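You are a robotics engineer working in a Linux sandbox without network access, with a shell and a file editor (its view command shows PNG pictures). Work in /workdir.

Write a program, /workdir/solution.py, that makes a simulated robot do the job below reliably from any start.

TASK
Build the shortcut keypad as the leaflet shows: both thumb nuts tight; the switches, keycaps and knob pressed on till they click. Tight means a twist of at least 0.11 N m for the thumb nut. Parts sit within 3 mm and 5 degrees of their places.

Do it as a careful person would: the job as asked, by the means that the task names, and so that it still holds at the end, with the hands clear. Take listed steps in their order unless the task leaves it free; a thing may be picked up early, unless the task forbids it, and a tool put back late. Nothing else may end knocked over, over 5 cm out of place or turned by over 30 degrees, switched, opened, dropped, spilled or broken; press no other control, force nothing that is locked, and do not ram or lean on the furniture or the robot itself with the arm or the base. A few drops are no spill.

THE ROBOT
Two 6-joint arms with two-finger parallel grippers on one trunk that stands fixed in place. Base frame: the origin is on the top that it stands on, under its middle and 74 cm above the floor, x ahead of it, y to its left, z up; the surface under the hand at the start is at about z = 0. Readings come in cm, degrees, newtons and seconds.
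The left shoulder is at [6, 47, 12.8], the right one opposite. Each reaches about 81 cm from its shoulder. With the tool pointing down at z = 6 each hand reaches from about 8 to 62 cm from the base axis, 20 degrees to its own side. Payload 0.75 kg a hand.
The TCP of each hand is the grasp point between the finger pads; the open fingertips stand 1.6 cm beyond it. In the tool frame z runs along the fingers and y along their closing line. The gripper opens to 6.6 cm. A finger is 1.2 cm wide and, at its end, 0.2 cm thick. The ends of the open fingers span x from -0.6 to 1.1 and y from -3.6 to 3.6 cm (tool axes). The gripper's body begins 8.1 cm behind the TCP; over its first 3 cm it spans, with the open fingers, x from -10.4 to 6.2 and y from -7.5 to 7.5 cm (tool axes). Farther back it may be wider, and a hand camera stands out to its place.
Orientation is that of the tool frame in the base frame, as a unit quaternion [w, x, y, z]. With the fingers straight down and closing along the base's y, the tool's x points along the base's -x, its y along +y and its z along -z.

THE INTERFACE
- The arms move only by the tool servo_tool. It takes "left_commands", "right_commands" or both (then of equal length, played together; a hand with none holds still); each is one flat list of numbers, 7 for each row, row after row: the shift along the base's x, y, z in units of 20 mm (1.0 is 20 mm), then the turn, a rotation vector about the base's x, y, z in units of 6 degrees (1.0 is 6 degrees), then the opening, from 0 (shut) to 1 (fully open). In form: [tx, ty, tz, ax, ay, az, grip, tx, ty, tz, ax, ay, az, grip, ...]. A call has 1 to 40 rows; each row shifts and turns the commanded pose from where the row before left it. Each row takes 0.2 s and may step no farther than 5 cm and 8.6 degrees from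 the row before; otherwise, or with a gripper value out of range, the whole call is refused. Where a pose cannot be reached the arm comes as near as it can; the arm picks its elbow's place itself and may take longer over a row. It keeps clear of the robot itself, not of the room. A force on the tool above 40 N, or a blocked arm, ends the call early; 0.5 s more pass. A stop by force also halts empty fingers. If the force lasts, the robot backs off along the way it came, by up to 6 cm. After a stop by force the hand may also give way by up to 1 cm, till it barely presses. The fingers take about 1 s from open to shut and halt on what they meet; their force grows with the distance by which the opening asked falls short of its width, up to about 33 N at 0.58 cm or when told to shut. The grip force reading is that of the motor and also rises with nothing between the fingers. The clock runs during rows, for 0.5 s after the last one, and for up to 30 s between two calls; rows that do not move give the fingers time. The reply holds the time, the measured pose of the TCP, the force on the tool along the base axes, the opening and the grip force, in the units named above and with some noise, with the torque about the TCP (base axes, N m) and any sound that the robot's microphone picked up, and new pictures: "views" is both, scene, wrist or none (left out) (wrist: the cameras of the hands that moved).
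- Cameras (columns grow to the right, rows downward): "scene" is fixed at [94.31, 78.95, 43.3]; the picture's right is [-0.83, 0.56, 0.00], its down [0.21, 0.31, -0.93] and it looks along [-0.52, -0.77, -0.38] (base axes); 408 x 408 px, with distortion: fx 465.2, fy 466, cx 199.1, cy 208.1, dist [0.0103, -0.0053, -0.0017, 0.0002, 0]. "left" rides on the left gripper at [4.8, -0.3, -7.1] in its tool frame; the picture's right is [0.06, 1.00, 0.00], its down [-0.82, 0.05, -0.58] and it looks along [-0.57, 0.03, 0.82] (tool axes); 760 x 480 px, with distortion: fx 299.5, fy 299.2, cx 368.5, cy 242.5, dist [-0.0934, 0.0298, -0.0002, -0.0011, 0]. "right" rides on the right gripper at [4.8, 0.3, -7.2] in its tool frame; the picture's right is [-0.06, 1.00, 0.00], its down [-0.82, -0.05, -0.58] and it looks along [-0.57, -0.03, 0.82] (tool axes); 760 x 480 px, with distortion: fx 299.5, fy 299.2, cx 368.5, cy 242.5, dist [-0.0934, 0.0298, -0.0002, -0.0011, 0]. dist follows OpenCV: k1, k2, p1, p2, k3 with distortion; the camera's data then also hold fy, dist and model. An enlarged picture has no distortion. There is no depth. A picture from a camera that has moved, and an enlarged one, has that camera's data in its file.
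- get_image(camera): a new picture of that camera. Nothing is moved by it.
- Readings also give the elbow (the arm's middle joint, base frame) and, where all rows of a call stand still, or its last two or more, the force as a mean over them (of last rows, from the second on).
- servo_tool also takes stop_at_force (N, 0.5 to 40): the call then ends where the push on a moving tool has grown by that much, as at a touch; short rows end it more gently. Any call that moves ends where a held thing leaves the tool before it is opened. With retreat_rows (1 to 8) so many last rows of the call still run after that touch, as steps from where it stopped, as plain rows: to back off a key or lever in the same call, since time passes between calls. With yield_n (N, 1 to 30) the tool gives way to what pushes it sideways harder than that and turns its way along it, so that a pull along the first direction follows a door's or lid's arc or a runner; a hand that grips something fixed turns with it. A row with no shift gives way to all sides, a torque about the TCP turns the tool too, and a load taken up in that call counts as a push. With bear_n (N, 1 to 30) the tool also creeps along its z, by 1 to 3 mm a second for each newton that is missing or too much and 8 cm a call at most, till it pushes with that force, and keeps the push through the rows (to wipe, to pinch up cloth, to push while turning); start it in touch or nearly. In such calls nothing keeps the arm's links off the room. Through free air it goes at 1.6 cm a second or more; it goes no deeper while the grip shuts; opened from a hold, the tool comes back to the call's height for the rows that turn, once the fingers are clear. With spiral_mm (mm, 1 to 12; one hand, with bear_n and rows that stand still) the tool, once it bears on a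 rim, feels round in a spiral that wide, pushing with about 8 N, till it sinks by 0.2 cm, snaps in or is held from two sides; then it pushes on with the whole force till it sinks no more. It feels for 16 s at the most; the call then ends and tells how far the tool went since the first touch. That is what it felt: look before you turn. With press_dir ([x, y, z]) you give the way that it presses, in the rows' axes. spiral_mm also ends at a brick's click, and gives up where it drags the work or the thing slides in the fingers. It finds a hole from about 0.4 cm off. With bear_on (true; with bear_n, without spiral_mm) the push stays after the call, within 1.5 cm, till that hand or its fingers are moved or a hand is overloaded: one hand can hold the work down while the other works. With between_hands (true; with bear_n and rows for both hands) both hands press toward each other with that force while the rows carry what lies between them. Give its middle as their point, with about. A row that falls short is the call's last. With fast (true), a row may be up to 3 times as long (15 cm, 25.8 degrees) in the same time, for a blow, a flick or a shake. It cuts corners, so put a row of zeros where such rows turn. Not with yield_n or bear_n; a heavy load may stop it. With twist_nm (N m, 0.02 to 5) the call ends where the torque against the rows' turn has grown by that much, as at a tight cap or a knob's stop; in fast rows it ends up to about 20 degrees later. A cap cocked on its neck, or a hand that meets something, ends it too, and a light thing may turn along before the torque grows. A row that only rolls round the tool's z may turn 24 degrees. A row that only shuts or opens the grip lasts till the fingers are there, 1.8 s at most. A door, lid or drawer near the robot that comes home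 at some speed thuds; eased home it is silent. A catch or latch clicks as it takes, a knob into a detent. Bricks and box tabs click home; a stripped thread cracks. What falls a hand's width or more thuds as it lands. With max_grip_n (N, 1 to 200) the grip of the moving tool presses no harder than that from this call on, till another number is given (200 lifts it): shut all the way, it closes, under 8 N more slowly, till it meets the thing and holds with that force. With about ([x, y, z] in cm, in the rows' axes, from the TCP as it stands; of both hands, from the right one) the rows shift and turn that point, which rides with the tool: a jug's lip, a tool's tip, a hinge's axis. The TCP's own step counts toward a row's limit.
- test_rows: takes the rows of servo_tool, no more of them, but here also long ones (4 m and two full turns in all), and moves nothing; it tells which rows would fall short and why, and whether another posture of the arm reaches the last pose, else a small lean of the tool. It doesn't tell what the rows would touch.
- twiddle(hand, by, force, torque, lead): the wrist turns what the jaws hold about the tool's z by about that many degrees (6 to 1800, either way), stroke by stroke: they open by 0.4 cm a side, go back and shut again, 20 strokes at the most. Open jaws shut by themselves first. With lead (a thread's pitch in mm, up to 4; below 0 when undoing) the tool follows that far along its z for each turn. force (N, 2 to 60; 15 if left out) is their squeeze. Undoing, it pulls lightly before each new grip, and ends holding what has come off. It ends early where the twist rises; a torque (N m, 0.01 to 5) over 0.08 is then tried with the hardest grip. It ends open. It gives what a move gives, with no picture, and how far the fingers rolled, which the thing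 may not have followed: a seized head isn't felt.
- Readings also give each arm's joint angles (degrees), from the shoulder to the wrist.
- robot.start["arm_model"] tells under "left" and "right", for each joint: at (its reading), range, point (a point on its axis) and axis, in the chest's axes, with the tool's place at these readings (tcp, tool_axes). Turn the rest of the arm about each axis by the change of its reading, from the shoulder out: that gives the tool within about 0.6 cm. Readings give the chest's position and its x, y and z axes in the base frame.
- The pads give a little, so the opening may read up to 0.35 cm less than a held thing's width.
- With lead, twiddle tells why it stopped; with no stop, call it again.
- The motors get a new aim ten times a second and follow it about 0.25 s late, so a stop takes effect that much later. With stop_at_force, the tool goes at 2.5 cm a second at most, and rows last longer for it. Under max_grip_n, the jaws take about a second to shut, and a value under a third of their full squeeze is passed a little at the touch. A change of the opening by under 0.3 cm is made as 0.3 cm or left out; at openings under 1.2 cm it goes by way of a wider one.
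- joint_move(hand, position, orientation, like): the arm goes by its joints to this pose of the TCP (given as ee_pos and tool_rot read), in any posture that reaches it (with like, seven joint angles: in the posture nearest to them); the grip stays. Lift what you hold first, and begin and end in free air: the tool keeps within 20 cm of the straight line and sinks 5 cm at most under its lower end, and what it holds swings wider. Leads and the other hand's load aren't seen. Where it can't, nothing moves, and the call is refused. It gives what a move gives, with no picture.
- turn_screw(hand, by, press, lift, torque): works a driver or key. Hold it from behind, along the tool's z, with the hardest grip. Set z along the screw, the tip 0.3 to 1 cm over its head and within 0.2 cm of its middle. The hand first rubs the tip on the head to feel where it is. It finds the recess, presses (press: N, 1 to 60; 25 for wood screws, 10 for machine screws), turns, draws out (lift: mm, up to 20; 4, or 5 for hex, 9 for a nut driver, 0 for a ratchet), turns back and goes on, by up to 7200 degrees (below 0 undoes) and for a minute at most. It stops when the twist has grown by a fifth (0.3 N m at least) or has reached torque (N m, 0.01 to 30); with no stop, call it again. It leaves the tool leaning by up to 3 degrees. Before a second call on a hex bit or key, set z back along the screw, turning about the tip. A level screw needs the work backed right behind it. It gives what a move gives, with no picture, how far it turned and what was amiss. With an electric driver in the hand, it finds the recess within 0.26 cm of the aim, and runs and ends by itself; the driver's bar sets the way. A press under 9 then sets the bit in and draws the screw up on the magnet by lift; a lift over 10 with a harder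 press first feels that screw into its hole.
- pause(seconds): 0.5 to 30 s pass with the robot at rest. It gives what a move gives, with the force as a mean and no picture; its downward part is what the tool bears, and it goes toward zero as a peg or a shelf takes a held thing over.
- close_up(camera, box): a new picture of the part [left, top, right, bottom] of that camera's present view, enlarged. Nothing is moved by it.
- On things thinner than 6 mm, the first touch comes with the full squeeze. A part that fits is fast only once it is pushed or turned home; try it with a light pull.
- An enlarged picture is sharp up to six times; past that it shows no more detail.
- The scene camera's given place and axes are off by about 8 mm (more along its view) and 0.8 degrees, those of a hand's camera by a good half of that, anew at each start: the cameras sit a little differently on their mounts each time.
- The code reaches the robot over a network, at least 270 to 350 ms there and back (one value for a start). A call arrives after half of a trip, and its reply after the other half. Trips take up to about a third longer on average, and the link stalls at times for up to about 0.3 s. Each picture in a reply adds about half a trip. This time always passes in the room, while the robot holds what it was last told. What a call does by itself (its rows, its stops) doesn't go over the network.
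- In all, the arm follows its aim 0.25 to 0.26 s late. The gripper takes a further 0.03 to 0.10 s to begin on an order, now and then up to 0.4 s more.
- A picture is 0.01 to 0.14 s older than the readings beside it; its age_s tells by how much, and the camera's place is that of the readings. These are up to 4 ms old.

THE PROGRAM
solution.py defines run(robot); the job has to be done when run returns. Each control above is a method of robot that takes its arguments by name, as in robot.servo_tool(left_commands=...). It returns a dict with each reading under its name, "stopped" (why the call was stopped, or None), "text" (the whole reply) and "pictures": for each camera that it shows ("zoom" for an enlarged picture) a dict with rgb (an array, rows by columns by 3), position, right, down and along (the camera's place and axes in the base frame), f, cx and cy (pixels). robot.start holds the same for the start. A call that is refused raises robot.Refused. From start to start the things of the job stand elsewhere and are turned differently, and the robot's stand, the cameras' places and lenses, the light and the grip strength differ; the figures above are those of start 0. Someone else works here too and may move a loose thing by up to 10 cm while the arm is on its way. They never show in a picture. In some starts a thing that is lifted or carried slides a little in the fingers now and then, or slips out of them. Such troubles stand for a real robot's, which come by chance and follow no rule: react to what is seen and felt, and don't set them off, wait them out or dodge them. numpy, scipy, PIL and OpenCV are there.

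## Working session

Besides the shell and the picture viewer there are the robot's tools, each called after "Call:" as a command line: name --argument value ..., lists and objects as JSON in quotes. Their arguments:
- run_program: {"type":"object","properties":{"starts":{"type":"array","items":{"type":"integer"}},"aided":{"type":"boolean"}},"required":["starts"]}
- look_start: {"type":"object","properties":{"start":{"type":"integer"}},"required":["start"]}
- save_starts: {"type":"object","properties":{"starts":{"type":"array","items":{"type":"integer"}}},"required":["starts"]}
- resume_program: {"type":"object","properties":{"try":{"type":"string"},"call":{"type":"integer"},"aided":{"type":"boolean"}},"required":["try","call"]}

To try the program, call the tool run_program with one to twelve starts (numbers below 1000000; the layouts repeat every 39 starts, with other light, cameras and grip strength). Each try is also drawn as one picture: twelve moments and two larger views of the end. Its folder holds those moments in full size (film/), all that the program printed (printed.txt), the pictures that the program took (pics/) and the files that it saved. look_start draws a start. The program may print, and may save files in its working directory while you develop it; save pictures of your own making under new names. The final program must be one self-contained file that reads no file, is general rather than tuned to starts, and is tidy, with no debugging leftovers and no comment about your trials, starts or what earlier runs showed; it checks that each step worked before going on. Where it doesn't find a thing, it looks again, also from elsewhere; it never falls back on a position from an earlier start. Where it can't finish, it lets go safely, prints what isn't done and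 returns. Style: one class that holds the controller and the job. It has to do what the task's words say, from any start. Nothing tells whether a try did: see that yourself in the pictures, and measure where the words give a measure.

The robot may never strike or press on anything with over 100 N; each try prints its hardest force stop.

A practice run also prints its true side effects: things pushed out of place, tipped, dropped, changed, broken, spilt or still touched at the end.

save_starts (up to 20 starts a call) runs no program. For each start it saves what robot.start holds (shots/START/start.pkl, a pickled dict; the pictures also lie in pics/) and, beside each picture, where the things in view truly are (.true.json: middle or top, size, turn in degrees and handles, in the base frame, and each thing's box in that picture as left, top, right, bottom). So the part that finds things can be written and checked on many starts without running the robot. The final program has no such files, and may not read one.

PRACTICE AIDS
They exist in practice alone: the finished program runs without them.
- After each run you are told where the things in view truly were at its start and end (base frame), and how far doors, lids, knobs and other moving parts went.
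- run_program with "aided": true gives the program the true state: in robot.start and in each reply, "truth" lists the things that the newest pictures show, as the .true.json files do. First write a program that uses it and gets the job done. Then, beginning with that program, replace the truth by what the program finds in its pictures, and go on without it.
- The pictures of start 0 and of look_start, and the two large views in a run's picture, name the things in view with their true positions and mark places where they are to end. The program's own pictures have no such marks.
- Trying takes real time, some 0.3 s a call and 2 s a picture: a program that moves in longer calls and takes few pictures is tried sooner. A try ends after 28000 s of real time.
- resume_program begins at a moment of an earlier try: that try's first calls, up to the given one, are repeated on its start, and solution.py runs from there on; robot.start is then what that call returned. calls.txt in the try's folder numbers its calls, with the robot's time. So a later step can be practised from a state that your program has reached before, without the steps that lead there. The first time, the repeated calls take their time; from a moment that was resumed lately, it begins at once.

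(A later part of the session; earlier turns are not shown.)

```bash
cd /workdir; sed -n 420,770p src/f_job.py
```

```text
        self.settle(arm, raised(place, 0.5) @ inv(arm.load.at), 0.15, 3, height=0.2)
        self.move(arm, raised(place, -0.15) @ inv(arm.load.at), pace=1, touching=True)
        self.release(arm, 4)

    def strain(self, arm, tool):
        """By how much a steeply leaning hand lacks reach, or room beside the case and within the work area."""
        floor, wrist = carry(tool, HAND_FLOOR), np.degrees(joints_for(arm.shoulder, tool)[4:])
        off_case = (np.abs(carry(inv(self.case), floor)) - (10.2, 2.7, 4.3)).max(1).min()
        inside = np.maximum(self.left.tray[1, 3] + 13 - floor[:, 1], floor[:, 2] - 9).min()
        return max(1.2 - min(self.spare(arm, tool), *((122, ROLL_LIMIT) - np.abs(wrist)) / 3, off_case, inside), 0)

    def tumble(self, arm, name, place):
        """Turns a tipped part back: takes it with the hand leaning one way, and sets it down leaning the other way.

        Gives the direction in which the part's top then points, if it is not yet upright.
        """
        part, middle, takes, puts = PARTS[name], corners(SHAPES[name])[:, 2].max() / 2, [], []
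        for angle, (yaw, tilts) in product(range(0, 360, part.period or 30), SWINGS.items()):
            for lost, tilt in enumerate(tilts):
                beyond = (middle - 0.2 - 0.5 * abs(np.sin(np.radians(tilt)))) / np.cos(np.radians(tilt))
                turned, grasp = place @ flat(yaw=angle), pinching(UP * middle, yaw, tilt) @ flat(z=min(beyond, 0.4))
                cramp = 6 * max(0.3 - self.finger_room(turned @ grasp, part.width), 0)
                cramp += 0.06 * abs(tilt) * (self.is_on_case(place[:3, 3]) or len(self.shunned) > 0)
                cramp += 4 * sum(abs(wrap(yaw_of(turned) - blocked, 180)) < 20 for blocked in self.shunned)
                strain = sum(self.strain(arm, raised(turned, height) @ grasp) for height in (0, 5))
                takes.append((0.3 * lost + cramp + 2 * strain, turned, grasp, yaw))
        _, turned, grasp, yaw = min(takes, key=lambda option: option[0])
        self.pick(arm, name, turned, grasp)
        spots = [arm.tray @ spot for spot in self.vacant] or [place]
        for spot, way, (lost, tilt) in product(spots, range(0, 360, 15), enumerate(SWINGS[yaw][:-4:-1])):
            tool, again = (pinching(carry(spot, UP * 0.8), way, lean) for lean in (tilt, SWINGS[yaw][0]))
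            strain = self.strain(arm, tool) + self.strain(arm, raised(tool, 5)) + 0.3 * self.strain(arm, again)
            puts.append((0.3 * lost + 2 * strain - 0.03 * min(self.spare(arm, tool), 5), spot, tool))
        _, spot, tool = min(puts, key=lambda option: option[0])
        goal = tool @ arm.load.at
        goal = raised(goal, spot[2, 3] + 0.25 - carry(goal, corners(SHAPES[name]))[:, 2].min())
        self.travel(arm, raised(goal, 3) @ inv(arm.load.at), CARRY_HEIGHT + 0.5)
        goal = self.level_beside(self.look(arm), name, goal)
        self.set_down(arm, goal)
        self.stray = goal
        return np.cross(goal[:3, 1], UP)

    def find_upright(self, arm, name):
        """Finds a small part, and stands it up first if it has fallen over."""
        expected = np.zeros(3)
        for _ in range(6):
            lying, place = name, self.find_part(arm, name)
            if name in self.upset:
                lying, place = self.study(arm, name, place, expected)
            if lying == name:
                self.vacant += [inv(arm.tray) @ place] * int(off_tray(arm.tray, place[:3, 3]) < -2)
                return place
            expected = self.tumble(arm, lying, place)
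        raise RuntimeError(f'the {PARTS[name].title} will not stand upright')

    def recover(self):
        """After a setback: lays a part that is still held back where it came from, and lifts the hands clear."""
        for arm in self.arms.values():
            try:
                if arm.load and arm.load.name != 'case':
                    if self.is_holding(arm):
                        self.stray = arm.load.source
                        self.set_down(arm, arm.load.source)
                    else:
                        self.stray = self.tool(arm) @ arm.load.at
            except SETBACKS as setback:
                print(f'Then {setback}.')
            try:
                if arm.load:
                    self.release(arm, 2)
                if not arm.parked:
                    self.move(arm, raised(self.tool(arm), max(10 - self.tool(arm)[2, 3], 0)))
            except SETBACKS as setback:
                print(f'Then {setback}.')

    # ------------------------------------------------------------ mounting parts

    def over(self, arm, seat, height, offset=(0, 0)):
        """The tool pose that holds its part above a seat on the case."""
        return self.case @ flat(*offset, height) @ seat @ inv(arm.load.at)

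    def bring_over(self, arm, seat):
        """Carries a small part to just above its seat, measuring both on the way down."""
        self.travel(arm, self.over(arm, seat, CARRY_HEIGHT), CARRY_HEIGHT)
        self.sight(arm, 1.0)
        self.move(arm, self.over(arm, seat, PARTS[arm.load.name].hover + 0.7))
        self.sight(arm, 0.3)

    def sinks(self, arm, goal, limit):
        """Lowers the held part, and tells whether it got below a height."""
        self.move(arm, goal, pace=1, touching=True)
        return (self.tool(arm) @ arm.load.at)[2, 3] < limit

    def is_centred(self, arm, seat):
        """Whether a picture confirms that the held part has sunk onto its seat and not beside it."""
        self.sight(arm, 0.3)
        x, y, z = (inv(self.case @ seat) @ self.tool(arm) @ arm.load.at)[:3, 3]
        return np.hypot(x, y) < 0.2 and z < PARTS[arm.load.name].blocked + 0.05

    def lower_on(self, arm, seat, span=1.0):
        """Lowers the held part till it has found its stud, hole or stem, feeling round about while it is blocked.

        A round part swings unseen in the fingers each time that it is blocked, so it gets few tries on one grip.
        """
        part = PARTS[arm.load.name]
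        depths = [(part.probe, part.blocked)] + [(part.seat - 0.05, part.seat + 0.45)] * (part.long)
        for offset in [(0, 0), *islice(self.probes, len(PROBES) if part.period else 3)]:
            self.settle(arm, self.over(arm, seat, part.hover, offset), 0.05 + 0.002 * span, 10, span, 0.12)
            sunk = all(self.sinks(arm, self.over(arm, seat, aim, offset), limit) for aim, limit in depths)
            if sunk and (part.period or self.is_centred(arm, seat)):
                return offset
            self.move(arm, self.over(arm, seat, part.hover + 0.6, offset))
            if part.long:
                self.check_load(self.look(arm), 0.4)
            else:
                self.sight(arm, 0.3)
        raise RuntimeError(f'the {part.title} does not go onto its seat')

    def is_seated(self, arm, name, seat, height):
        """Tells from a picture whether a part sits so high on its seat; if not, notes where it is."""
        part, view = PARTS[name], self.look(arm)
        place = self.case @ raised(seat, height)
        case = self.level(view, alone('case') if part.long else self.body(), self.case, 0.5, [(SHAPES[name], place)])
        measured = shows_case(case)
        self.case_lost = not measured and name != 'plate'
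        if measured:
            self.case = levelled(case.place, 0)
            place = self.case @ raised(seat, height)
        if not part.long:
            view = self.look(arm, place[:3, 3], 7.5)
        hidden = self.placed(self.body()) if name == 'weight' else self.fittings()
        found = self.locate(view, alone(name), place, (0.3, 0.3, 0.4, 3, 3, 3 if part.period else 0.01), hidden)
        miss = between(place, found.place)
        highest = 0.1 if name == 'weight' else 0.6 if name == 'plate' else 0.27
        seated = found.share > 0.45 and norm(miss[:2]) < 0.3 and -0.6 < miss[2] < highest and np.degrees(norm(miss[3:])) < 5
        self.stray_seen = not seated and found.share > 0.8
        self.stray = None if seated else levelled(found.place, found.place[2, 3]) if self.stray_seen else place
        return seated

    def lay_in(self, name):
        """Lays the weight in its pocket, or the board or the plate over the studs, which they hide from above."""
        arm, part, seat = self.right, PARTS[name], np.eye(4)
        place = self.find_part(arm, name)
        self.pick(arm, name, *self.choose_grasp(arm, name, place, [self.case @ flat(0, y, 5.5) for y in (-4, 4)]))
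        sightings = []
        for side, height in ((0, 6), (0, 2.3)) if name == 'weight' else ((-4, 5.5), (-4, 3.5), (4, 3.5)):
            self.travel(arm, self.over(arm, seat, height, (0, side)), 5)
            self.sight(arm, 1.0)
            sightings.append(self.case)
        if name == 'weight':
            self.settle(arm, self.over(arm, seat, part.hover), 0.045, 20, 5.5, 0.18)
        else:
            self.case = stepped(sightings[1], between(*sightings[1:]) / 2)
            self.travel(arm, self.over(arm, seat, part.hover + 1), 5)
            self.check_load(self.look(arm), 0.15)
            self.lower_on(arm, seat, 8.6)
        self.release(arm, 5)
        if not self.is_seated(arm, name, seat, part.seat):
            raise RuntimeError(f'the {part.title} is not in its place')

    def press_on(self, name, x):
        """Sets a switch, a keycap or the knob on its seat and presses till it clicks."""
        arm, part, seat = self.left, PARTS[name], flat(x)
        place = self.find_upright(arm, name)
        place, grasp = self.choose_grasp(arm, name, place, [self.case @ flat(x, 0, z) for z in (part.seat, CARRY_HEIGHT)])
        self.pick(arm, name, place, grasp)
        self.bring_over(arm, seat)
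        self.clicked = False
        offset = self.lower_on(arm, seat)
        self.push(arm, self.over(arm, seat, part.seat, offset), (0.3, 0.6))
        self.relax(arm)
        self.stray = levelled(self.tool(arm) @ arm.load.at, part.seat)
        self.release(arm, 2.5)
        for _ in range(3):
            if not self.clicked:
                self.press_with_tips(arm, name, self.inspect(arm, name, self.stray, 0.3), grasp)
        self.move(arm, raised(self.tool(arm), 1.5))
        if not (self.is_seated(arm, name, seat, part.seat) or self.clicked):
            raise RuntimeError(f'the {part.title} is not in its place')
        return self.clicked

    def push(self, arm, level, depths):
        """Aims ever deeper below a pose, which presses ever harder, till there is a click or the push is firm."""
        drift = np.zeros(3)
        for depth in depths:
            if self.clicked or self.reply[arm.name + '_contact_force'][2] > 31:
                break
            self.move(arm, pose(-drift - depth * UP) @ level, pace=1, touching=True)
            drift += 0.7 * (self.tool(arm) - level)[:3, 3] * (1, 1, 0)

    def press_with_tips(self, arm, name, place, grasp):
        """Presses on the middle of a part's top with the shut fingertips."""
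        part, tilt = PARTS[name], lean_of(grasp)
        yaw = yaw_of(self.case @ grasp @ pose(rotation=DOWN))
        top = pinching((*place[:2, 3], part.seat + part.top), yaw, tilt, PAD_MIDDLE - 0.35 * (tilt > 5))
        self.set_opening(arm, 0)
        self.settle(arm, raised(top, 0.8), 0.08, 8, height=0.2)
        self.push(arm, top, np.arange(0.3, 3.4, 0.25))
        self.move(arm, raised(top, 2))
        self.set_opening(arm, part.width + 1.2)

    def start_nut(self, stud, x):
        """Sets a nut on a stud, where its thread catches. With an x, the left hand passes it to the right one there."""
        arm, seat = self.left, flat(*stud)
        place = self.find_upright(arm, 'nut')
        spot = seat if x is None else flat(x)
        self.pick(arm, 'nut', *self.choose_grasp(arm, 'nut', place, [self.case @ raised(spot, z) for z in (3, CARRY_HEIGHT)]))
        if x is not None:
            self.travel(arm, self.over(arm, spot, CARRY_HEIGHT - 1), CARRY_HEIGHT)
            self.sight(arm, 1.0)
            self.set_down(arm, self.case @ raised(spot, PLATE_TOP))
            self.stray = self.case @ raised(spot, PLATE_TOP)
            arm, grasp = self.right, pinching(UP * 0.5, 0)
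            self.make_way_for(arm)
            self.travel(arm, self.case @ raised(spot, PLATE_TOP + 5) @ grasp, CARRY_HEIGHT + 2)
            self.sight(arm, 1.0, [(SHAPES['nut'], raised(spot, PLATE_TOP))])
            self.pick(arm, 'nut', self.case @ raised(spot, PLATE_TOP), grasp)
        self.bring_over(arm, seat)
        self.lower_on(arm, seat)
        self.release(arm, 4)
        if not self.is_seated(arm, 'nut', seat, THREAD_START):
            raise RuntimeError('the thumb nut has not caught on its stud')

    def stroke_for(self, arm, stud):
        """The way that a hand faces at the start of its longest free stroke on a stud, and that stroke's angle."""
        yaws = self.heading(arm, self.case @ flat(*stud)) + np.arange(150, -151, -10)
        spare = self.spare_round(arm, self.case, stud, yaws)
        runs, _ = label(spare > min(2, minimum_filter1d(spare, 13, mode='constant', cval=-99).max()) - 0.01)
        longest = yaws[runs == np.bincount(runs)[1:].argmax() + 1]
        return longest[0], longest[0] - longest[-1]

    def nut_on(self, stud):
        """A started nut in the case's frame, as far down as its turns have brought it."""
        return SHAPES['nut'], flat(*stud, max(THREAD_START - NUT_PITCH * self.started[stud] / 360, PLATE_TOP))

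    def regrip_nut(self, arm, stud):
        """Opens, rolls back, takes the nut anew and bears on it, so that the case stays put. Gives the stroke's angle."""
        arm.load = None
        self.set_opening(arm, 3.6)
        yaw, stroke = self.stroke_for(arm, stud)
        heading = self.heading(arm, self.tool(arm))
        back = wrap(yaw - heading) - wrap(yaw_of(self.tool(arm) @ pose(rotation=DOWN)) - heading)
        if abs(back) > 5:
            self.move(arm, raised(self.tool(arm), max(PLATE_TOP + FINGERTIP + 1 - self.tool(arm)[2, 3], 0.3)))
            self.roll(arm, -back, 24)
        self.sight(arm, 0.4, [self.nut_on(stud)])
        self.settle(arm, pinching(carry(self.case, (*stud, 2.9)), yaw, 0, ROLL_AXIS), 0.12, 5, height=0.12)
        self.clasp(arm, 'nut', self.case @ flat(*stud, PLATE_TOP))
        arm.load = None
        self.bear_down(arm, stud, 0.2)
        return stroke

    def bear_down(self, arm, stud, depth):
        """Presses on a held nut, leaning against the arm's bending and onto the case's far end, which then resists turning."""
        tool = self.tool(arm)
        ways = flat(yaw=self.heading(arm, tool))[:3, 0] - np.sign(stud[0]) * self.case[:3, 0]
        lean = turn(np.cross(UP, ways) * np.radians(1.4 * depth))
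        self.move(arm, pose(tool[:3, 3] - depth * UP, lean @ tool[:3, :3]), touching=True)

    def twist(self, arm):
        """The torque with which the nut resists the wrist, in N m."""
        return -np.dot(self.reply[arm.name + '_moment'], self.read(arm)[:3, 2])

    def screw_on(self, stud):
        """Starts a nut on a stud, runs it down stroke by stroke and makes it tight."""
        _, arm, x = max(self.nut_options(self.case, stud), key=lambda option: option[0])
        if stud not in self.started:
            self.start_nut(stud, x)
            self.started[stud] = 0.0
        self.make_way_for(arm)
        arm.grip = 3.6 / FULL_OPENING
        self.travel(arm, pinching(carry(self.case, (*stud, 6.5)), self.stroke_for(arm, stud)[0], 0, ROLL_AXIS), CARRY_HEIGHT + 1)
        self.sight(arm, 1.0, [self.nut_on(stud)])
        while self.started[stud] < 4000:
            stroke = self.regrip_nut(arm, stud)
            if self.started[stud] + stroke < FREE_RUN:
                self.started[stud] += self.roll(arm, stroke, 24, NUT_PITCH, twist_nm=0.1)
                if self.reply['stopped']:
                    self.started[stud] = FREE_RUN
            elif self.snug_up(arm, stud, stroke):
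                self.set_opening(arm, 4)
                self.move(arm, raised(self.tool(arm), 4))
                if not self.is_seated(arm, 'nut', flat(*stud), PLATE_TOP):
                    raise RuntimeError('the thumb nut is not down on the plate')
                return
        raise RuntimeError('the thumb nut does not get tight')

    def snug_up(self, arm, stud, stroke):
        """Turns a nut in short steps, and in shorter ones once it resists. Tells whether the twist got high enough."""
        self.bear_down(arm, stud, 0.55)
        twists = [0.0, 0.0]
        while stroke > 0 and np.mean(twists[-2:]) < SNUG_TWIST and sum(twist > SEAT_TWIST for twist in twists) < 8:
            step = 4 if twists[-1] > SEAT_TWIST else 15
            self.started[stud] += self.roll(arm, step, step, NUT_PITCH) if twists[-1] < SNUG_TWIST + 0.04 else 0
            twists.append(self.twist(arm))
            stroke -= step
        return np.mean(twists[-2:]) > SNUG_TWIST - 0.04

    # ------------------------------------------------------------ the job

    def mount(self, name, x, y):
        """One step of the leaflet, begun anew after a setback."""
        self.probes, self.shunned, self.mirages, self.stray, self.stray_seen = cycle(PROBES), [], [], None, False
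        for _ in range(12):
            try:
                if self.case_lost:
                    self.find_case()
                if name == 'nut':
                    self.bring_case(1 + STUDS.index((x, y)))
                    self.screw_on((x, y))
                elif PARTS[name].top:
                    self.bring_case(KEYING)
                    if not self.press_on(name, x):
                        print(f'The {PARTS[name].title} is pressed home firmly, but no click was heard.')
                else:
                    self.bring_case(LAYING)
                    self.lay_in(name)
                self.mounted.append((name, x, y))
                return
            except SETBACKS as setback:
                print(f'Setback with the {PARTS[name].title}: {setback}.')
                if PARTS[name].rests:
                    self.upset.add(name)
                self.recover()
        raise RuntimeError(f'the {PARTS[name].title} could not be mounted')

    def build(self):
        try:
            self.survey()
            for step in STEPS:
                self.mount(*step)
            print('The keypad is built.')
        except SETBACKS as failure:
            self.recover()
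            missing = ', '.join(PARTS[name].title for name, _, _ in STEPS[len(self.mounted):])
            print(f'Stopped, as {failure}. Not mounted: {missing}.')
        for arm in self.arms.values():
            try:
                self.park(arm)
            except SETBACKS as setback:
                print(f'The {arm.name} hand could not be parked: {setback}.')


def run(robot):
    KeypadBuilder(robot).build()
```

```bash
cd /workdir; cat src/a_geometry.py src/b_shapes.py src/d_layout.py
```

```text
"""Builds the shortcut keypad with two arms, finding every part by fitting its shape to the hand cameras' pictures.

Lengths are in cm. A pose is a 4 x 4 matrix. A part's frame lies in the middle of its underside, with z up and,
for the long parts, x toward the knob's end.
"""
from itertools import cycle, islice, product
from types import SimpleNamespace as Record

import cv2
import numpy as np
from numpy.linalg import inv, norm
from scipy.ndimage import label, minimum_filter, minimum_filter1d
from scipy.spatial import ConvexHull
from scipy.spatial.transform import Rotation

UP = np.array([0, 0, 1.0])
DOWN = np.diag([-1.0, 1, -1])
FINGERTIP, PAD_MIDDLE, ROLL_AXIS = 1.6, 0.33, 0.08


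# ---------------------------------------------------------------- poses

def turn(vector):
    """The rotation matrix of a rotation vector."""
    return cv2.Rodrigues(np.asarray(vector, float))[0]


def turn_of(rotation):
    return Rotation.from_matrix(rotation).as_rotvec()


def pose(position=(0, 0, 0), rotation=None):
    matrix = np.eye(4)
    matrix[:3, 3] = position
    if rotation is not None:
        matrix[:3, :3] = rotation
    return matrix


def flat(x=0.0, y=0.0, z=0.0, yaw=0.0):
    return pose((x, y, z), turn(UP * np.radians(yaw)))


def yaw_of(frame):
    return np.degrees(np.arctan2(frame[1, 0] - frame[0, 1], frame[0, 0] + frame[1, 1]))


def lean_of(frame):
    return np.degrees(np.arccos(np.clip(abs(frame[2, 2]), 0, 1)))


def raised(frame, height):
    return pose(UP * height) @ frame


def carry(frame, points):
    return np.asarray(points, float) @ frame[:3, :3].T + frame[:3, 3]


def between(first, second):
    """Shift and turn from one pose to another, in the first one's axes."""
    change = inv(first) @ second
    return np.r_[change[:3, 3], turn_of(change[:3, :3])]


def stepped(frame, change):
    return frame @ pose(change[:3], turn(change[3:]))


def wrap(angle, period=360):
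    return (angle + period / 2) % period - period / 2


def righting(axis):
    """The smallest rotation vector that stands an axis upright."""
    across = np.cross(axis, UP)
    return across * np.arctan2(norm(across), axis[2]) / (norm(across) + 1e-12)


def facing(yaw, tilt=0.0):
    """A tool pointing down whose camera looks toward yaw; a positive tilt swings the wrist that way too."""
    return turn(UP * np.radians(yaw)) @ turn((0, np.radians(tilt), 0)) @ DOWN


def pinching(point, yaw, tilt=0.0, across=PAD_MIDDLE):
    """The tool pose that has the fingertips at a point: their middle, or another spot across their width."""
    return pose(point, facing(yaw, tilt)) @ flat(-across, 0, -FINGERTIP)


def levelled(frame, z):
    return flat(*frame[:2, 3], z, yaw_of(frame))


# ---------------------------------------------------------------- the arm

UPPER_ARM, FOREARM, HAND_LENGTH = np.array([5.955, 0, 30]), 30.0, 19.97
FULL_OPENING = 6.6
ROLL_LIMIT = 166


def chain(shoulder, joints):
    """The tool's pose and the Jacobian at these joint angles."""
    links = (UP * 0, UPPER_ARM, UP * FOREARM, UP * 0, UP * 0, UP * HAND_LENGTH)
    rotation, point, points, axes = np.eye(3), shoulder, [], []
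    for axis, angle, link in zip(np.eye(3)[[2, 1, 1, 2, 1, 2]], joints, links):
        points.append(point)
        axes.append(rotation @ axis)
        rotation = rotation @ turn(axis * angle)
        point = point + rotation @ link
    return pose(point, rotation), np.vstack([np.cross(axes, point - np.array(points)).T, np.transpose(axes)])


def arm_angles(wrist):
    """Waist, shoulder and elbow angles for wrist positions measured from the shoulder."""
    upper, crook = norm(UPPER_ARM), np.arctan2(UPPER_ARM[0], UPPER_ARM[2])
    x, y, z = np.moveaxis(wrist, -1, 0)
    bend = np.arccos(np.clip((x * x + y * y + z * z - upper ** 2 - FOREARM ** 2) / (2 * upper * FOREARM), -1, 0.995))
    rise = np.arctan2(np.hypot(x, y), z) - np.arctan2(FOREARM * np.sin(bend), upper + FOREARM * np.cos(bend))
    return np.arctan2(y, x), rise - crook, bend + crook


def joints_for(shoulder, tool):
    waist, rise, bend = arm_angles(tool[:3, 3] - HAND_LENGTH * tool[:3, 2] - shoulder)
    rest = (turn(UP * waist) @ turn((0, rise + bend, 0))).T @ tool[:3, :3]
    return np.array([waist, rise, bend, np.arctan2(rest[1, 2], rest[0, 2]), np.arccos(rest[2, 2]),
                     np.arctan2(rest[2, 1], -rest[2, 0])])


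# ---------------------------------------------------------------- shapes: lists of convex solids and flat marks

def oblong(length, width, z, x=0.0, y=0.0):
    return np.array([(x + a * length / 2, y + b * width / 2, z) for a, b in ((1, 1), (-1, 1), (-1, -1), (1, -1))])


def circle(diameter, z, x=0.0, y=0.0, sides=24):
    angle = (np.arange(sides) + 0.5) * 2 * np.pi / sides
    return np.c_[x + diameter / 2 * np.cos(angle), y + diameter / 2 * np.sin(angle), np.full(sides, float(z))]


def rounded(length, width, radius, z):
    corner = circle(2 * radius, z, sides=16)
    return corner + np.sign(corner) * (length / 2 - radius, width / 2 - radius, 0)


def solid(paint, *rings, creases=False, hollow=False, silent=False, rough=0.0):
    """The hull of some rings, from which the true surface departs by rough.

    Each edge holds its ends, its two faces' normals and a point on its inner side.
    """
    points = np.vstack(rings)
    hull = ConvexHull(points)
    normals = hull.equations[:, :3]
    edges = [(*points[np.delete(corners, k)], normals[i], normals[j], points.mean(0))
             for i, (corners, neighbours) in enumerate(zip(hull.simplices, hull.neighbors))
             for k, j in enumerate(neighbours) if i < j and normals[i] @ normals[j] < 0.9999]
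    return Record(paint=paint, planes=np.unique(hull.equations.round(5), axis=0), points=points, creases=creases,
                  hollow=hollow, rough=rough, edges=np.array(edges)[:0 if silent else None])


def block(paint, xs, ys, zs, **options):
    return solid(paint, [(x, y, z) for x in xs for y in ys for z in zs], **options)


def mark(paint, ring, hole=False, creases=False):
    middle = ring.mean(0)
    edges = [(a, b, UP, UP * creases, a + b - middle if hole else middle) for a, b in zip(ring, np.roll(ring, -1, 0))]
    return Record(paint=paint, planes=None, points=ring, creases=creases, rough=0.0, edges=np.array(edges))


STUDS = ((8.6, 0.5), (-8.6, 0.5))
KEYS = dict(red=-5.4, yellow=-3.0, green=-0.6, blue=1.8)
KEY_PITCH, DIAL = 2.4, 5.08
STUD_TOP, PLATE_TOP, TRAY_FLOOR = 3.2, 2.3, 0.45


def case_shape():
    pieces = [block('purple', (-10.18, 10.18), (-2.685, 2.685), (0.2, 0.45))]
    for x, y in STUDS:
        end = np.sign(x)
        pieces += [block('purple', (end * 9.81, end * 10.18), (-2.685, 2.685), (0.2, 1.8), creases=True),
                   block('purple', (end * 5.56, end * 5.87), (-1.15, 1.15), (0.45, 1), creases=True),
                   solid('purple', circle(1.4, 0.45, x, y, 12), circle(1.4, 1.6, x, y, 12)),
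                   solid('grey', *(circle(d, z, x, y, 12) for d, z in ((0.62, 1.6), (0.62, 2.98), (0.38, STUD_TOP))))]
        for side in (-1, 1):
            pieces += [block('purple', (end * 1.61, end * 9.81), (side * 2.315, side * 2.685), (0.2, 1.8), creases=True),
                       block('purple', (end * 3.61, end * 5.56), (side * 0.84, side * 1.15), (0.45, 1), creases=True)]
    return pieces


def board_shape():
    return [block('green', (-9.58, 9.58), (-2.13, 2.13), (0, 0.16)),
            *(mark('green', circle(0.69, 0.16, x, y, 12), hole=True) for x, y in STUDS),
            *(mark('green', circle(0.3, 0.16, x, 0, 8), hole=True) for x in KEYS.values()),
            solid('grey', oblong(1.2, 1.2, 0.16, DIAL), oblong(1.2, 1.2, 0.9, DIAL), silent=True),
            solid('grey', circle(0.6, 0.9, DIAL, 0, 12), circle(0.6, 1.78, DIAL, 0, 12), silent=True)]


def plate_shape():
    return [block('white', (-10.2, 10.2), (-2.695, 2.695), (0, 0.5), silent=True), mark('white', oblong(20.4, 5.39, 0.5)),
            *(mark('white', oblong(1.425, 1.425, 0.5, x), hole=True) for x in (*KEYS.values(), DIAL)),
            *(mark('white', circle(0.68, 0.5, x, y, 12), hole=True) for x, y in STUDS)]


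def finger_shape(side):
    """One finger about its inner face: the blade that shows as an outline, and the knuckle that only hides things."""
    blade = np.vstack([oblong(1.0, 0.175, 1.6, 0.333, 0.08), oblong(4.96, 2.61, -5.4, -0.29, 2.025)])
    knuckle = [(x, y, z) for x in (-3, 2.3) for y, z in ((1.3, -1.2), (4, -2), (5, -7), (1.3, -7))]
    return [solid('dark', blade * (1, side, 1)), solid('dark', np.multiply(knuckle, (1, side, 1)), silent=True)]


FINGERS = {side: finger_shape(side) for side in (-1, 1)}
SHAPES = dict(
    case=case_shape(), board=board_shape(), plate=plate_shape(),
    weight=[solid('brass', oblong(11, 1.6, 0), oblong(11, 1.6, 0.94), oblong(10.88, 1.48, 1.0))],
    tray=[solid('grey', rounded(23.4, 21.4, 1.27, 0), rounded(24, 22, 1.27, 1.16), hollow=True)],
    leaflet=[solid('grey', oblong(42, 19.3, 0, -21, 9.65), oblong(42, 0.2, 26.5, -21, 13.6))],
    nut=[solid('dark', circle(2.43, 0.4), circle(2.43, 1.4), rough=0.07)],
    knob=[solid('orange', circle(2.4, 0), circle(2.4, 1.6), circle(2.2, 1.7), rough=0.05)],
    switch=[solid('dark', oblong(1.35, 1.35, 0), oblong(1.35, 1.35, 0.5)),
            solid('dark', oblong(1.558, 1.558, 0.5), oblong(1.558, 1.558, 0.834), oblong(1.243, 1.243, 1.105), creases=True),
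            mark('red', oblong(0.72, 0.72, 1.13)), block('red', (-0.2, 0.2), (-0.2, 0.2), (1.1, 1.5), silent=True)],
    **{colour: [solid(colour, oblong(1.766, 1.766, 0), oblong(1.766, 1.766, 0.79), oblong(1.446, 1.446, 1.172), creases=True)]
       for colour in KEYS})
FALLEN_SHAPES = dict(SHAPES, switch=[solid('dark', oblong(1.1, 1.1, 0), oblong(1.39, 1.39, 0.15), oblong(1.39, 1.39, 0.5), creases=True),
                                     *SHAPES['switch'][1:]])  # the bevel of its foot shows only when it has fallen


def hiding(shape):
    """A shape that covers what lies behind it but has no outline of its own to be fitted."""
    return [Record(**{**vars(piece), 'edges': piece.edges[:0]}) for piece in shape]


def tipped(shape, angle):
    """A shape turned over about y, with its frame again in the middle under it."""
    rotation = turn((0, np.radians(angle), 0))
    points = corners(shape) @ rotation.T
    shift = -np.array([points[:, 0].min() + points[:, 0].max(), 0, 2 * points[:, 2].min()]) / 2
    return [Record(**{**vars(piece), 'points': piece.points @ rotation.T + shift,
                      'planes': None if piece.planes is None else piece.planes @ inv(pose(shift, rotation)),
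                      'edges': piece.edges @ rotation.T + np.outer((1, 1, 0, 0, 1), shift)}) for piece in shape]


def corners(shape):
    return np.vstack([piece.points for piece in shape])


def jaws(tool, opening):
    return [(shape, tool @ flat(0, side * opening / 2)) for side, shape in FINGERS.items()]


# ---------------------------------------------------------------- room on the bench (for one pose or arrays of them)

REACH = 59.3
HAND_BALLS = np.array([(0.3, 3.4, 1.3, 0.5), (0.3, -3.4, 1.3, 0.5), (0, 3.5, -4, 2.5), (0, -3.5, -4, 2.5), (0, 5.5, -10, 2.5),
                       (0, -5.5, -10, 2.5), (-8, 0, -10, 3.2), (4.5, 0, -9.5, 2.8), (0, 0, -HAND_LENGTH, 4)])
HAND_FLOOR = np.array([(x, y * half, z) for x, half, z in ((-10.4, 3, -8.1), (-7, 3, -8.1), (-3, 7.5, -8.1), (3, 7.5, -8.1), (6.4, 3, -6))
                       for y in (-1, 0, 1)])
BENCH_TURNS = np.arange(-90, 46, 7.5)
CASE_RIM = np.array([(x, y, 0) for x in np.linspace(-10.2, 10.2, 13) for y in (-2.7, 2.7)])


def spread_out(frames, points):
    return points @ np.swapaxes(frames[..., :3, :3], -1, -2) + frames[..., None, :3, 3]


def off_leaflet(leaflet, points):
    """How far points lie outside the leaflet, whose frame is at the left end of its front edge."""
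    x, y, z = np.moveaxis(carry(inv(leaflet), points), -1, 0)
    outside = np.stack([np.abs(x + 21) - 21, np.maximum(0.454 * z - 0.891 * y, np.maximum(z - 26.5, y - 19.3))])
    return norm(np.maximum(outside, 0), axis=0) + np.minimum(outside.max(0), 0)


def off_tray(tray, points):
    outside = np.abs(carry(inv(tray), points)[..., :2]) - (10.8, 9.8)
    return norm(np.maximum(outside, 0), axis=-1) + np.minimum(outside.max(-1), 0) - 1.2


def leeway(shoulder, leaflet, tools):
    """What an arm has to spare at these tool poses: the least of its reach, its wrist's roll and its gap to the leaflet."""
    balls = spread_out(tools, HAND_BALLS[:, :3])
    wrist = balls[..., -1, :] - shoulder
    waist, rise, _ = arm_angles(wrist)
    outward = UPPER_ARM[0] * np.cos(rise) + UPPER_ARM[2] * np.sin(rise)
    elbow = np.stack([outward * np.cos(waist), outward * np.sin(waist),
                      UPPER_ARM[2] * np.cos(rise) - UPPER_ARM[0] * np.sin(rise)], -1)
    links = shoulder + np.concatenate([np.linspace(0.6 * elbow, elbow, 3, axis=-2), np.linspace(elbow, wrist, 6, axis=-2)], -2)
    roll = wrap(np.degrees(np.arctan2(-tools[..., 0, 1], tools[..., 1, 1]) - waist))
    gap = np.minimum(off_leaflet(leaflet, links).min(-1) - 3.5, (off_leaflet(leaflet, balls) - HAND_BALLS[:, 3]).min(-1))
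    return np.min([REACH - norm(wrist, axis=-1), (ROLL_LIMIT - np.abs(roll)) / 3, 1.5 * gap], 0)


def bench_grid(leaflet):
    """Places for the case, in rows along the leaflet's front edge."""
    along, across = np.arange(-48.0, 26), np.arange(-36, 16, 0.5)
    places = np.tile([flat(yaw=angle) for angle in BENCH_TURNS], (len(along), len(across), 1, 1, 1))
    places[..., 0, 3], places[..., 1, 3] = along[:, None, None], across[:, None]
    return leaflet @ places


def travel_costs(tolls, fees, start):
    """For each hold and each cell of a grid: the least sum of tolls for the cells passed and fees for the holds taken."""
    costs = np.full(tolls.shape, np.inf)
    while True:
        resting = costs.min(0)
        resting[start] = 0
        better = np.minimum(resting + fees, minimum_filter(costs, (1, 3, 3, 3), mode='nearest') + tolls)
        if (better == costs).all():
            return costs
        costs = better


def first_leg(costs, fees, start, goal):
    """Traces the cheapest way back from a goal. Gives its first hold and the cells passed with that."""
    resting, cells, hold = costs.min(0), [goal], None
    while cells[-1] != start:
        here = cells[-1]
        if hold is None or costs[hold][here] >= resting[here] + fees[hold][here]:
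            hold, cells = np.argmin([layer[here] for layer in costs]), [here]
        near = np.clip(np.add(here, list(product((-1, 0, 1), repeat=3))), 0, np.array(resting.shape) - 1)
        cells.append(tuple(near[np.argmin(costs[hold][tuple(near.T)] + 0.02 * norm(near - start, axis=1))]))
    return hold, tuple(np.transpose(cells[::-1]))
```

```bash
cd /workdir; cat src/c_vision.py; cat src/old/x_tumble.py; ls; ls runs 2>/dev/null | tail -20; cat dev/tr.sh; cat dev/lib.py
```

```text
# ---------------------------------------------------------------- pictures

HUES = dict(purple=(268, 30, 0.37), green=(140, 35, 0.37), red=(0, 17, 0.5), yellow=(47, 14, 0.7), blue=(200, 25, 0.4),
            orange=(26, 12, 0.75), brass=(40, 22, 0.75))


def view_of(picture):
    rgb = cv2.GaussianBlur(picture['rgb'].astype(np.float32) / 255, (0, 0), 0.7)
    lens = np.array([[picture['f'], 0, picture['cx']], [0, picture.get('fy', picture['f']), picture['cy']], [0, 0, 1]])
    axes = Rotation.from_matrix(np.transpose([picture['right'], picture['down'], picture['along']])).as_matrix()
    return Record(rgb=rgb, hsv=cv2.cvtColor(rgb, cv2.COLOR_RGB2HSV), lens=lens, size=np.array(rgb.shape[1::-1]), maps={}, blockers=[],
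                  dist=np.array(picture.get('dist', np.zeros(5)), float), pose=pose(picture['position'], axes))


def likeness(paint, hsv):
    """Grows by about one from the surroundings to a surface of this paint."""
    hue, saturation, value = np.moveaxis(hsv, -1, 0)
    if paint in HUES:
        middle, span, vivid = HUES[paint]
        return (np.clip(2.5 - 1.5 * np.abs(wrap(hue - middle)) / span, 0, 1)
                * np.clip((saturation - 0.22) / (vivid - 0.22), 0, 1) * np.clip(value / 0.06 - 1, 0, 1))
    if paint == 'dark':
        return -1.4 * np.log(value + 0.03)
    if paint == 'grey':
        return np.clip((0.36 - saturation) / 0.15, 0, 1) * np.clip(value / 0.1 - 1, 0, 1)
    return 2 * np.log(value * (1 - saturation) + 0.05)


def paint_map(view, paint):
    if paint not in view.maps:
        view.maps[paint] = likeness(paint, view.hsv).astype(np.float32)
    return view.maps[paint]


def project(view, points):
    """Pixels of points given in the camera's frame."""
    x, y = (points[:, :2] / np.maximum(points[:, 2:], 0.3)).T
    k1, k2, p1, p2, k3 = view.dist
    r = np.minimum(x * x + y * y, 4)
    scale = 1 + r * (k1 + r * (k2 + r * k3))
    bent = np.c_[x * scale + 2 * p1 * x * y + p2 * (r + 2 * x * x), y * scale + p1 * (r + 2 * y * y) + 2 * p2 * x * y]
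    return bent * np.diag(view.lens)[:2] + view.lens[:2, 2]


def rays(view, pixels):
    pixels = np.asarray(pixels, float).reshape(-1, 1, 2)
    plain = cv2.undistortPointsIter(pixels, view.lens, view.dist, None, None, (cv2.TERM_CRITERIA_COUNT, 12, 0))[:, 0]
    return np.c_[plain, np.ones(len(plain))]


def in_frame(view, pixels, border=4):
    return (pixels > border).all(-1) & (pixels < view.size - 1 - border).all(-1)


def lookup(image, pixels):
    pixels = pixels.astype(np.float32)
    return cv2.remap(image, pixels[..., 0], pixels[..., 1], cv2.INTER_LINEAR, borderMode=cv2.BORDER_REPLICATE)


def first_hits(directions, bodies):
    """Depth, body number and paint of the first solid that each ray from the camera meets."""
    depth, owner = np.full(len(directions), np.inf), np.full(len(directions), -1)
    paint = np.full(len(directions), '', 'U8')
    for index, (shape, place) in enumerate(bodies):
        local, eye = directions @ place[:3, :3], inv(place)[:3, 3]
        for piece in shape:
            if piece.planes is not None:
                slope = piece.planes[:, :3] @ local.T + 1e-12
                reach = -(piece.planes[:, :3] @ eye + piece.planes[:, 3])[:, None] / slope
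                enter, leave = np.where(slope < 0, reach, 0).max(0), np.where(slope > 0, reach, np.inf).min(0)
                surface = leave if piece.hollow else enter
                hit = (enter < leave) & (surface < depth)
                depth[hit], owner[hit], paint[hit] = surface[hit], index, piece.paint
    return depth, owner, paint


def outline(view, bodies, others, spacing=5.0):
    """Points along the visible edges of some bodies, with their pixels and outward normals in the picture."""
    parts = []
    for index, (shape, place) in enumerate(bodies):
        eye = inv(place)[:3, 3]
        for piece in shape:
            start, end, first, second, inner = piece.edges.transpose(1, 0, 2)
            front = [((eye - start) * normal).sum(1) > 0 for normal in (first, second)]
            crease = front[0] & front[1] & piece.creases & ((first * second).sum(1) < 0.95)
            use = (front[0] != front[1]) | crease
            start, end, inner = (carry(place, points[use]) for points in (start, end, inner))
            count = np.clip(norm(project(view, start) - project(view, end), axis=1) / spacing, 1, 80).astype(int)
            k = np.repeat(np.arange(len(start)), count)
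            share = (np.arange(len(k)) - np.repeat(np.cumsum(count) - count, count) + 0.5) / count[k]
            parts.append((start[k] + share[:, None] * (end - start)[k], (end - start)[k], inner[k], crease[use][k],
                          *(np.full(len(k), value) for value in (index, piece.planes is None, piece.paint, piece.rough))))
    columns = [np.concatenate(column) for column in zip(*parts)]
    shown = (columns[0][:, 2] > 1) & in_frame(view, project(view, columns[0]))
    if not shown.any():
        return None
    point, along, inner, crease, owner, marked, paint, rough = (column[shown] for column in columns)
    at = project(view, point)
    tangent = project(view, point + 1e-3 * along) - at
    normal = tangent[:, ::-1] * (1, -1) / (norm(tangent, axis=1, keepdims=True) + 1e-12)
    normal *= np.sign(((at - project(view, point + 1e-3 * (inner - point))) * normal).sum(1))[:, None]
    hits = first_hits(rays(view, np.vstack([at - 2.5 * normal, at, at + 3 * normal])), [*bodies, *others])
    depth, whose, seen = (hit.reshape(3, -1) for hit in hits)
    free = depth > point[:, 2] - 0.05
    keep = free[1] & (whose[0] == owner) & (free[2] | (whose[2] == owner))
    keep &= crease | marked | ((seen[0] == paint) & (seen[2] != paint))
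    if not (keep & ~crease).any():
        return None
    return Record(point=point[keep], at=at[keep], normal=normal[keep], paint=paint[keep], crease=crease[keep],
                  slop=(rough * view.lens[0, 0] / point[:, 2])[keep])


def painted(view, samples, pixels):
    found = np.zeros(pixels.shape[:-1], np.float32)
    for paint in set(samples.paint):
        rows = samples.paint == paint
        found[rows] = lookup(paint_map(view, paint), pixels[rows])
    return found


def best_shift(view, samples, reach):
    """The shift of a whole outline that best puts its paints inside it and other colours outside."""
    grid = np.arange(-20, 21) * reach / 20
    shifts = np.stack(np.meshgrid(grid, grid), -1).reshape(-1, 2)
    at, gap = samples.at[:, None] + shifts, (2 + reach / 12) * samples.normal[:, None]
    score = np.clip(painted(view, samples, at - gap) - painted(view, samples, at + gap), -1, 1)[~samples.crease].mean(0)
    score = cv2.GaussianBlur(score.reshape(41, 41), (0, 0), 1).ravel()
    return shifts[np.argmax(score - 0.04 * (shifts ** 2).sum(1) / reach ** 2)]


def edge_offsets(view, samples, reach):
    """For each outline point: how far along its normal the picture shows a fitting edge, and how clearly."""
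    steps = np.arange(-reach - 2.5, reach + 2.51, 0.5)
    at = samples.at[:, None] + steps[:, None] * samples.normal[:, None]
    aside = 1.5 * samples.normal[:, None, ::-1] * (1, -1)
    rgb = sum(lookup(view.rgb, at + k * aside) for k in (-1, 0, 1)) / 3
    like = painted(view, samples, at)
    slope = norm(rgb[:, 6:-2] - rgb[:, 2:-6], axis=2)
    middle = slope[:, 1:-1]
    drop = np.where(samples.crease[:, None], 0.5 * (reach < 5), np.minimum(like[:, :-10] - like[:, 10:], 1))
    peaks = (middle >= slope[:, :-2]) & (middle > slope[:, 2:])
    score = np.sqrt(middle) * drop * peaks * (1 - 0.5 * (steps[5:-5] / reach) ** 2)
    best, rows = score.argmax(1), np.arange(len(score))
    before, peak, after = (slope[rows, best + k] for k in range(3))
    offset = steps[5 + best] + 0.25 * np.clip((before - after) / (before - 2 * peak + after - 1e-9), -1, 1)
    return offset, np.clip(score[rows, best] / 0.2, 0, 1) * (score[rows, best] > 0.04)


def fit(view, group, guess, spread, others=(), search=0, reaches=(12, 8, 5, 3, 2.5, 2), prior=None):
    """Lays a rigid group of (shape, place) onto the picture's edges; all poses are in the camera's frame.

    spread tells how far the prior may be off, in cm and degrees along the group's axes. The result's share is the
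    part of the outline that the picture confirms.
    """
    prior = guess if prior is None else prior
    stiffness = np.diag(1 / np.r_[spread[:3], np.radians(spread[3:])] ** 2)
    place = guess
    for reach in (0,) * bool(search) + tuple(reaches):
        samples = outline(view, [(shape, place @ at) for shape, at in group], others)
        if samples is None:
            return Record(pose=guess, share=0.0, count=0, samples=None)
        if reach:
            offset, trust = edge_offsets(view, samples, reach + round(np.median(samples.slop)))
        else:
            offset, trust = samples.normal @ best_shift(view, samples, search), np.ones(len(samples.at))
        goal, local = samples.at + offset[:, None] * samples.normal, carry(inv(place), samples.point)
        scale, softening = (max(reach / 3, 0.6) + samples.slop, 2 if reach < 5 else 1) if reach else (4, 0)

        def miss(frame):
            return ((project(view, carry(frame, local)) - goal) * samples.normal).sum(1)

        for _ in range(4):
            errors = miss(place)
            slopes = np.transpose([(miss(stepped(place, change)) - errors) / 1e-4 for change in np.eye(6) * 1e-4])
            weight = trust / (1 + (errors / scale) ** 2) ** softening / (2 * scale) ** 2
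            curvature = slopes.T * weight @ slopes + stiffness
            pull = slopes.T @ (weight * errors) + stiffness @ between(prior, place)
            place = stepped(place, -np.linalg.solve(curvature, pull))
    samples.good = (trust > 0) & (np.abs(miss(place)) < 1.2 + samples.slop)
    return Record(pose=place, share=samples.good[~samples.crease].mean(), count=int(samples.good.sum()), samples=samples,
                  doubt=np.sqrt(np.diag(inv(curvature))))


def clear_of_fingers(view):
    """A picture that is 1 wherever the camera sees past its own fingers."""
    if 'clear' not in view.maps:
        clear = np.ones(view.size[::-1], np.float32)
        for shape, place in view.blockers:
            for piece in shape:
                points = carry(place, np.linspace(piece.points[:, None], piece.points, 8).reshape(-1, 3))
                pixels = project(view, points[(norm(points[:, :2], axis=1) < 2 * points[:, 2])])
                if len(pixels):
                    cv2.fillConvexPoly(clear, cv2.convexHull(pixels.astype(np.int32)), 0)
        view.maps['clear'] = clear
    return view.maps['clear']


def scan(view, group, middle, radius, yaws, step):
    """Slides a group's outline over a level patch of the room. Gives the few places that suit it best."""
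    to_camera, rows = inv(view.pose), []
    grid = np.stack(np.meshgrid(*[np.arange(-7, 8) * step] * 2, [0]), -1).reshape(-1, 3)
    count = np.ceil(radius / step / 15 - 0.5)
    for tile in product(*[np.arange(-count, count + 1) * 15 * step] * 2, [0]):
        for yaw in yaws:
            centre = np.add(middle, tile)
            samples = outline(view, [(shape, to_camera @ flat(*centre, yaw) @ at) for shape, at in group], [], 4)
            if samples is None:
                continue
            use = np.flatnonzero(~samples.crease)
            use = use[::len(use) // 70 + 1]
            probes, normal = Record(paint=samples.paint[use]), samples.normal[use, None]
            points = samples.point[use, None] + grid @ to_camera[:3, :3].T
            at = project(view, points.reshape(-1, 3)).reshape(len(use), -1, 2)
            gap = normal * (1.5 + np.abs(((at - samples.at[use, None]) * normal).sum(2)).max(1) / 18)[:, None, None]
            seen = lookup(clear_of_fingers(view), at + gap) * lookup(clear_of_fingers(view), at - gap) * in_frame(view, at)
            contrast = np.clip(painted(view, probes, at - gap) - painted(view, probes, at + gap), -1, 1)
            score = (contrast * seen).sum(0) / np.maximum(seen.sum(0), max(0.7 * len(use), 20))
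            rows.append(np.c_[score, centre + grid, np.full(len(grid), yaw)])
    rows, spots = np.vstack([np.zeros((0, 5)), *rows]), []
    rows = rows[(rows[:, 0] > 0.12) & (norm(rows[:, 1:4] - middle, axis=1) < radius)]
    while len(rows) and len(spots) < 7:
        best = rows[rows[:, 0].argmax()]
        spots.append(flat(*best[1:]))
        rows = rows[norm(rows[:, 1:3] - best[1:3], axis=1) > 6 * step]
    return spots
def experiment(robot):
    KNOWN.update(things(robot.truth))
    b = KeypadBuilder(robot); b.survey(); arm = b.left
    tray_y = round(b.left.tray[1, 3] * 7 + b.case[0, 3] * 13)
    names = PLAN
    for name in names:
        b.stray, b.stray_seen, b.mirages, b.shunned = None, False, [], []
        try:
            place = b.find_part(arm, name); b.vacant = [inv(arm.tray) @ place]; b.upset.add(name); expected = np.zeros(3)
            for k in range(4):
                save_state(b, '%s %d' % (name, k))
                if k: place = b.find_part(arm, name)
                key, place = b.study(arm, name, place, expected)
                print('STUDY', len(LOG), k, key, truth_near(b, name, place))
                if k >= 2 and key == name: break
                if k == 1: place = place @ flat(yaw=180)
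                expected = b.tumble(arm, key, place)
            else:
                place = b.find_part(arm, name); key, place = b.study(arm, name, place, expected); print('STUDY', len(LOG), 4, key, truth_near(b, name, place))
        except SETBACKS as s:
            print('Setback', len(LOG), name, s); b.recover()
    flush_view(); save_state(b, 'end')
PLAN = ['switch', 'green', 'knob', 'nut']
__pycache__
dev
pics
runs
shots
solution.py
src
start0
036_start39
036_start51
036_start79
036_start86
036_start89
036_start95
036_start97
036_start99
037_start128
037_start41
037_start42
037_start44
037_start45
037_start46
037_start52
037_start53
037_start55
037_start59
037_start66
037_start82
#!/bin/bash
# tr.sh run from to [grep -v pattern]
awk -v a=$2 -v b=$3 '{ if ($1+0==$1) n=$1; if (n>=a && n<=b) print }' /workdir/runs/$1/trace.txt | sed 's/from \[[^]]*\] //; s/-0\.00/0/g; s/ 0\.00/ 0/g; s/\.00\b//g; s/\b0\./\./g; s/  */ /g' | grep -v "${4:-zzz}" | cut -c1-${W:-200}
import glob
exec(''.join(open(f).read() for f in sorted(glob.glob('/workdir/src/[a-f]_*.py')))+open('/workdir/src/dev_hooks.py').read())
import json
def rv(run, n):
    """view n of a run"""
    vs = sorted(glob.glob(f'/workdir/runs/{run}/v*.pkl')); ps = [p for p in sorted(glob.glob(f'/workdir/runs/{run}/pics/*.png'), key=lambda p: int(os.path.basename(p).split('_')[0])) if not os.path.basename(p).startswith('000_')]
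    i = vs.index(f'/workdir/runs/{run}/v{n:04d}.pkl'); v = Record(**pickle.load(open(vs[i], 'rb')))
    v.rgb = cv2.GaussianBlur(cv2.imread(ps[i - len(vs)])[..., ::-1].astype(np.float32) / 255, (0, 0), 0.7); v.hsv = cv2.cvtColor(v.rgb, cv2.COLOR_RGB2HSV); v.maps = {}
    return v
def views(run): return [int(p[-8:-4]) for p in sorted(glob.glob(f'/workdir/runs/{run}/v*.pkl'))]
```

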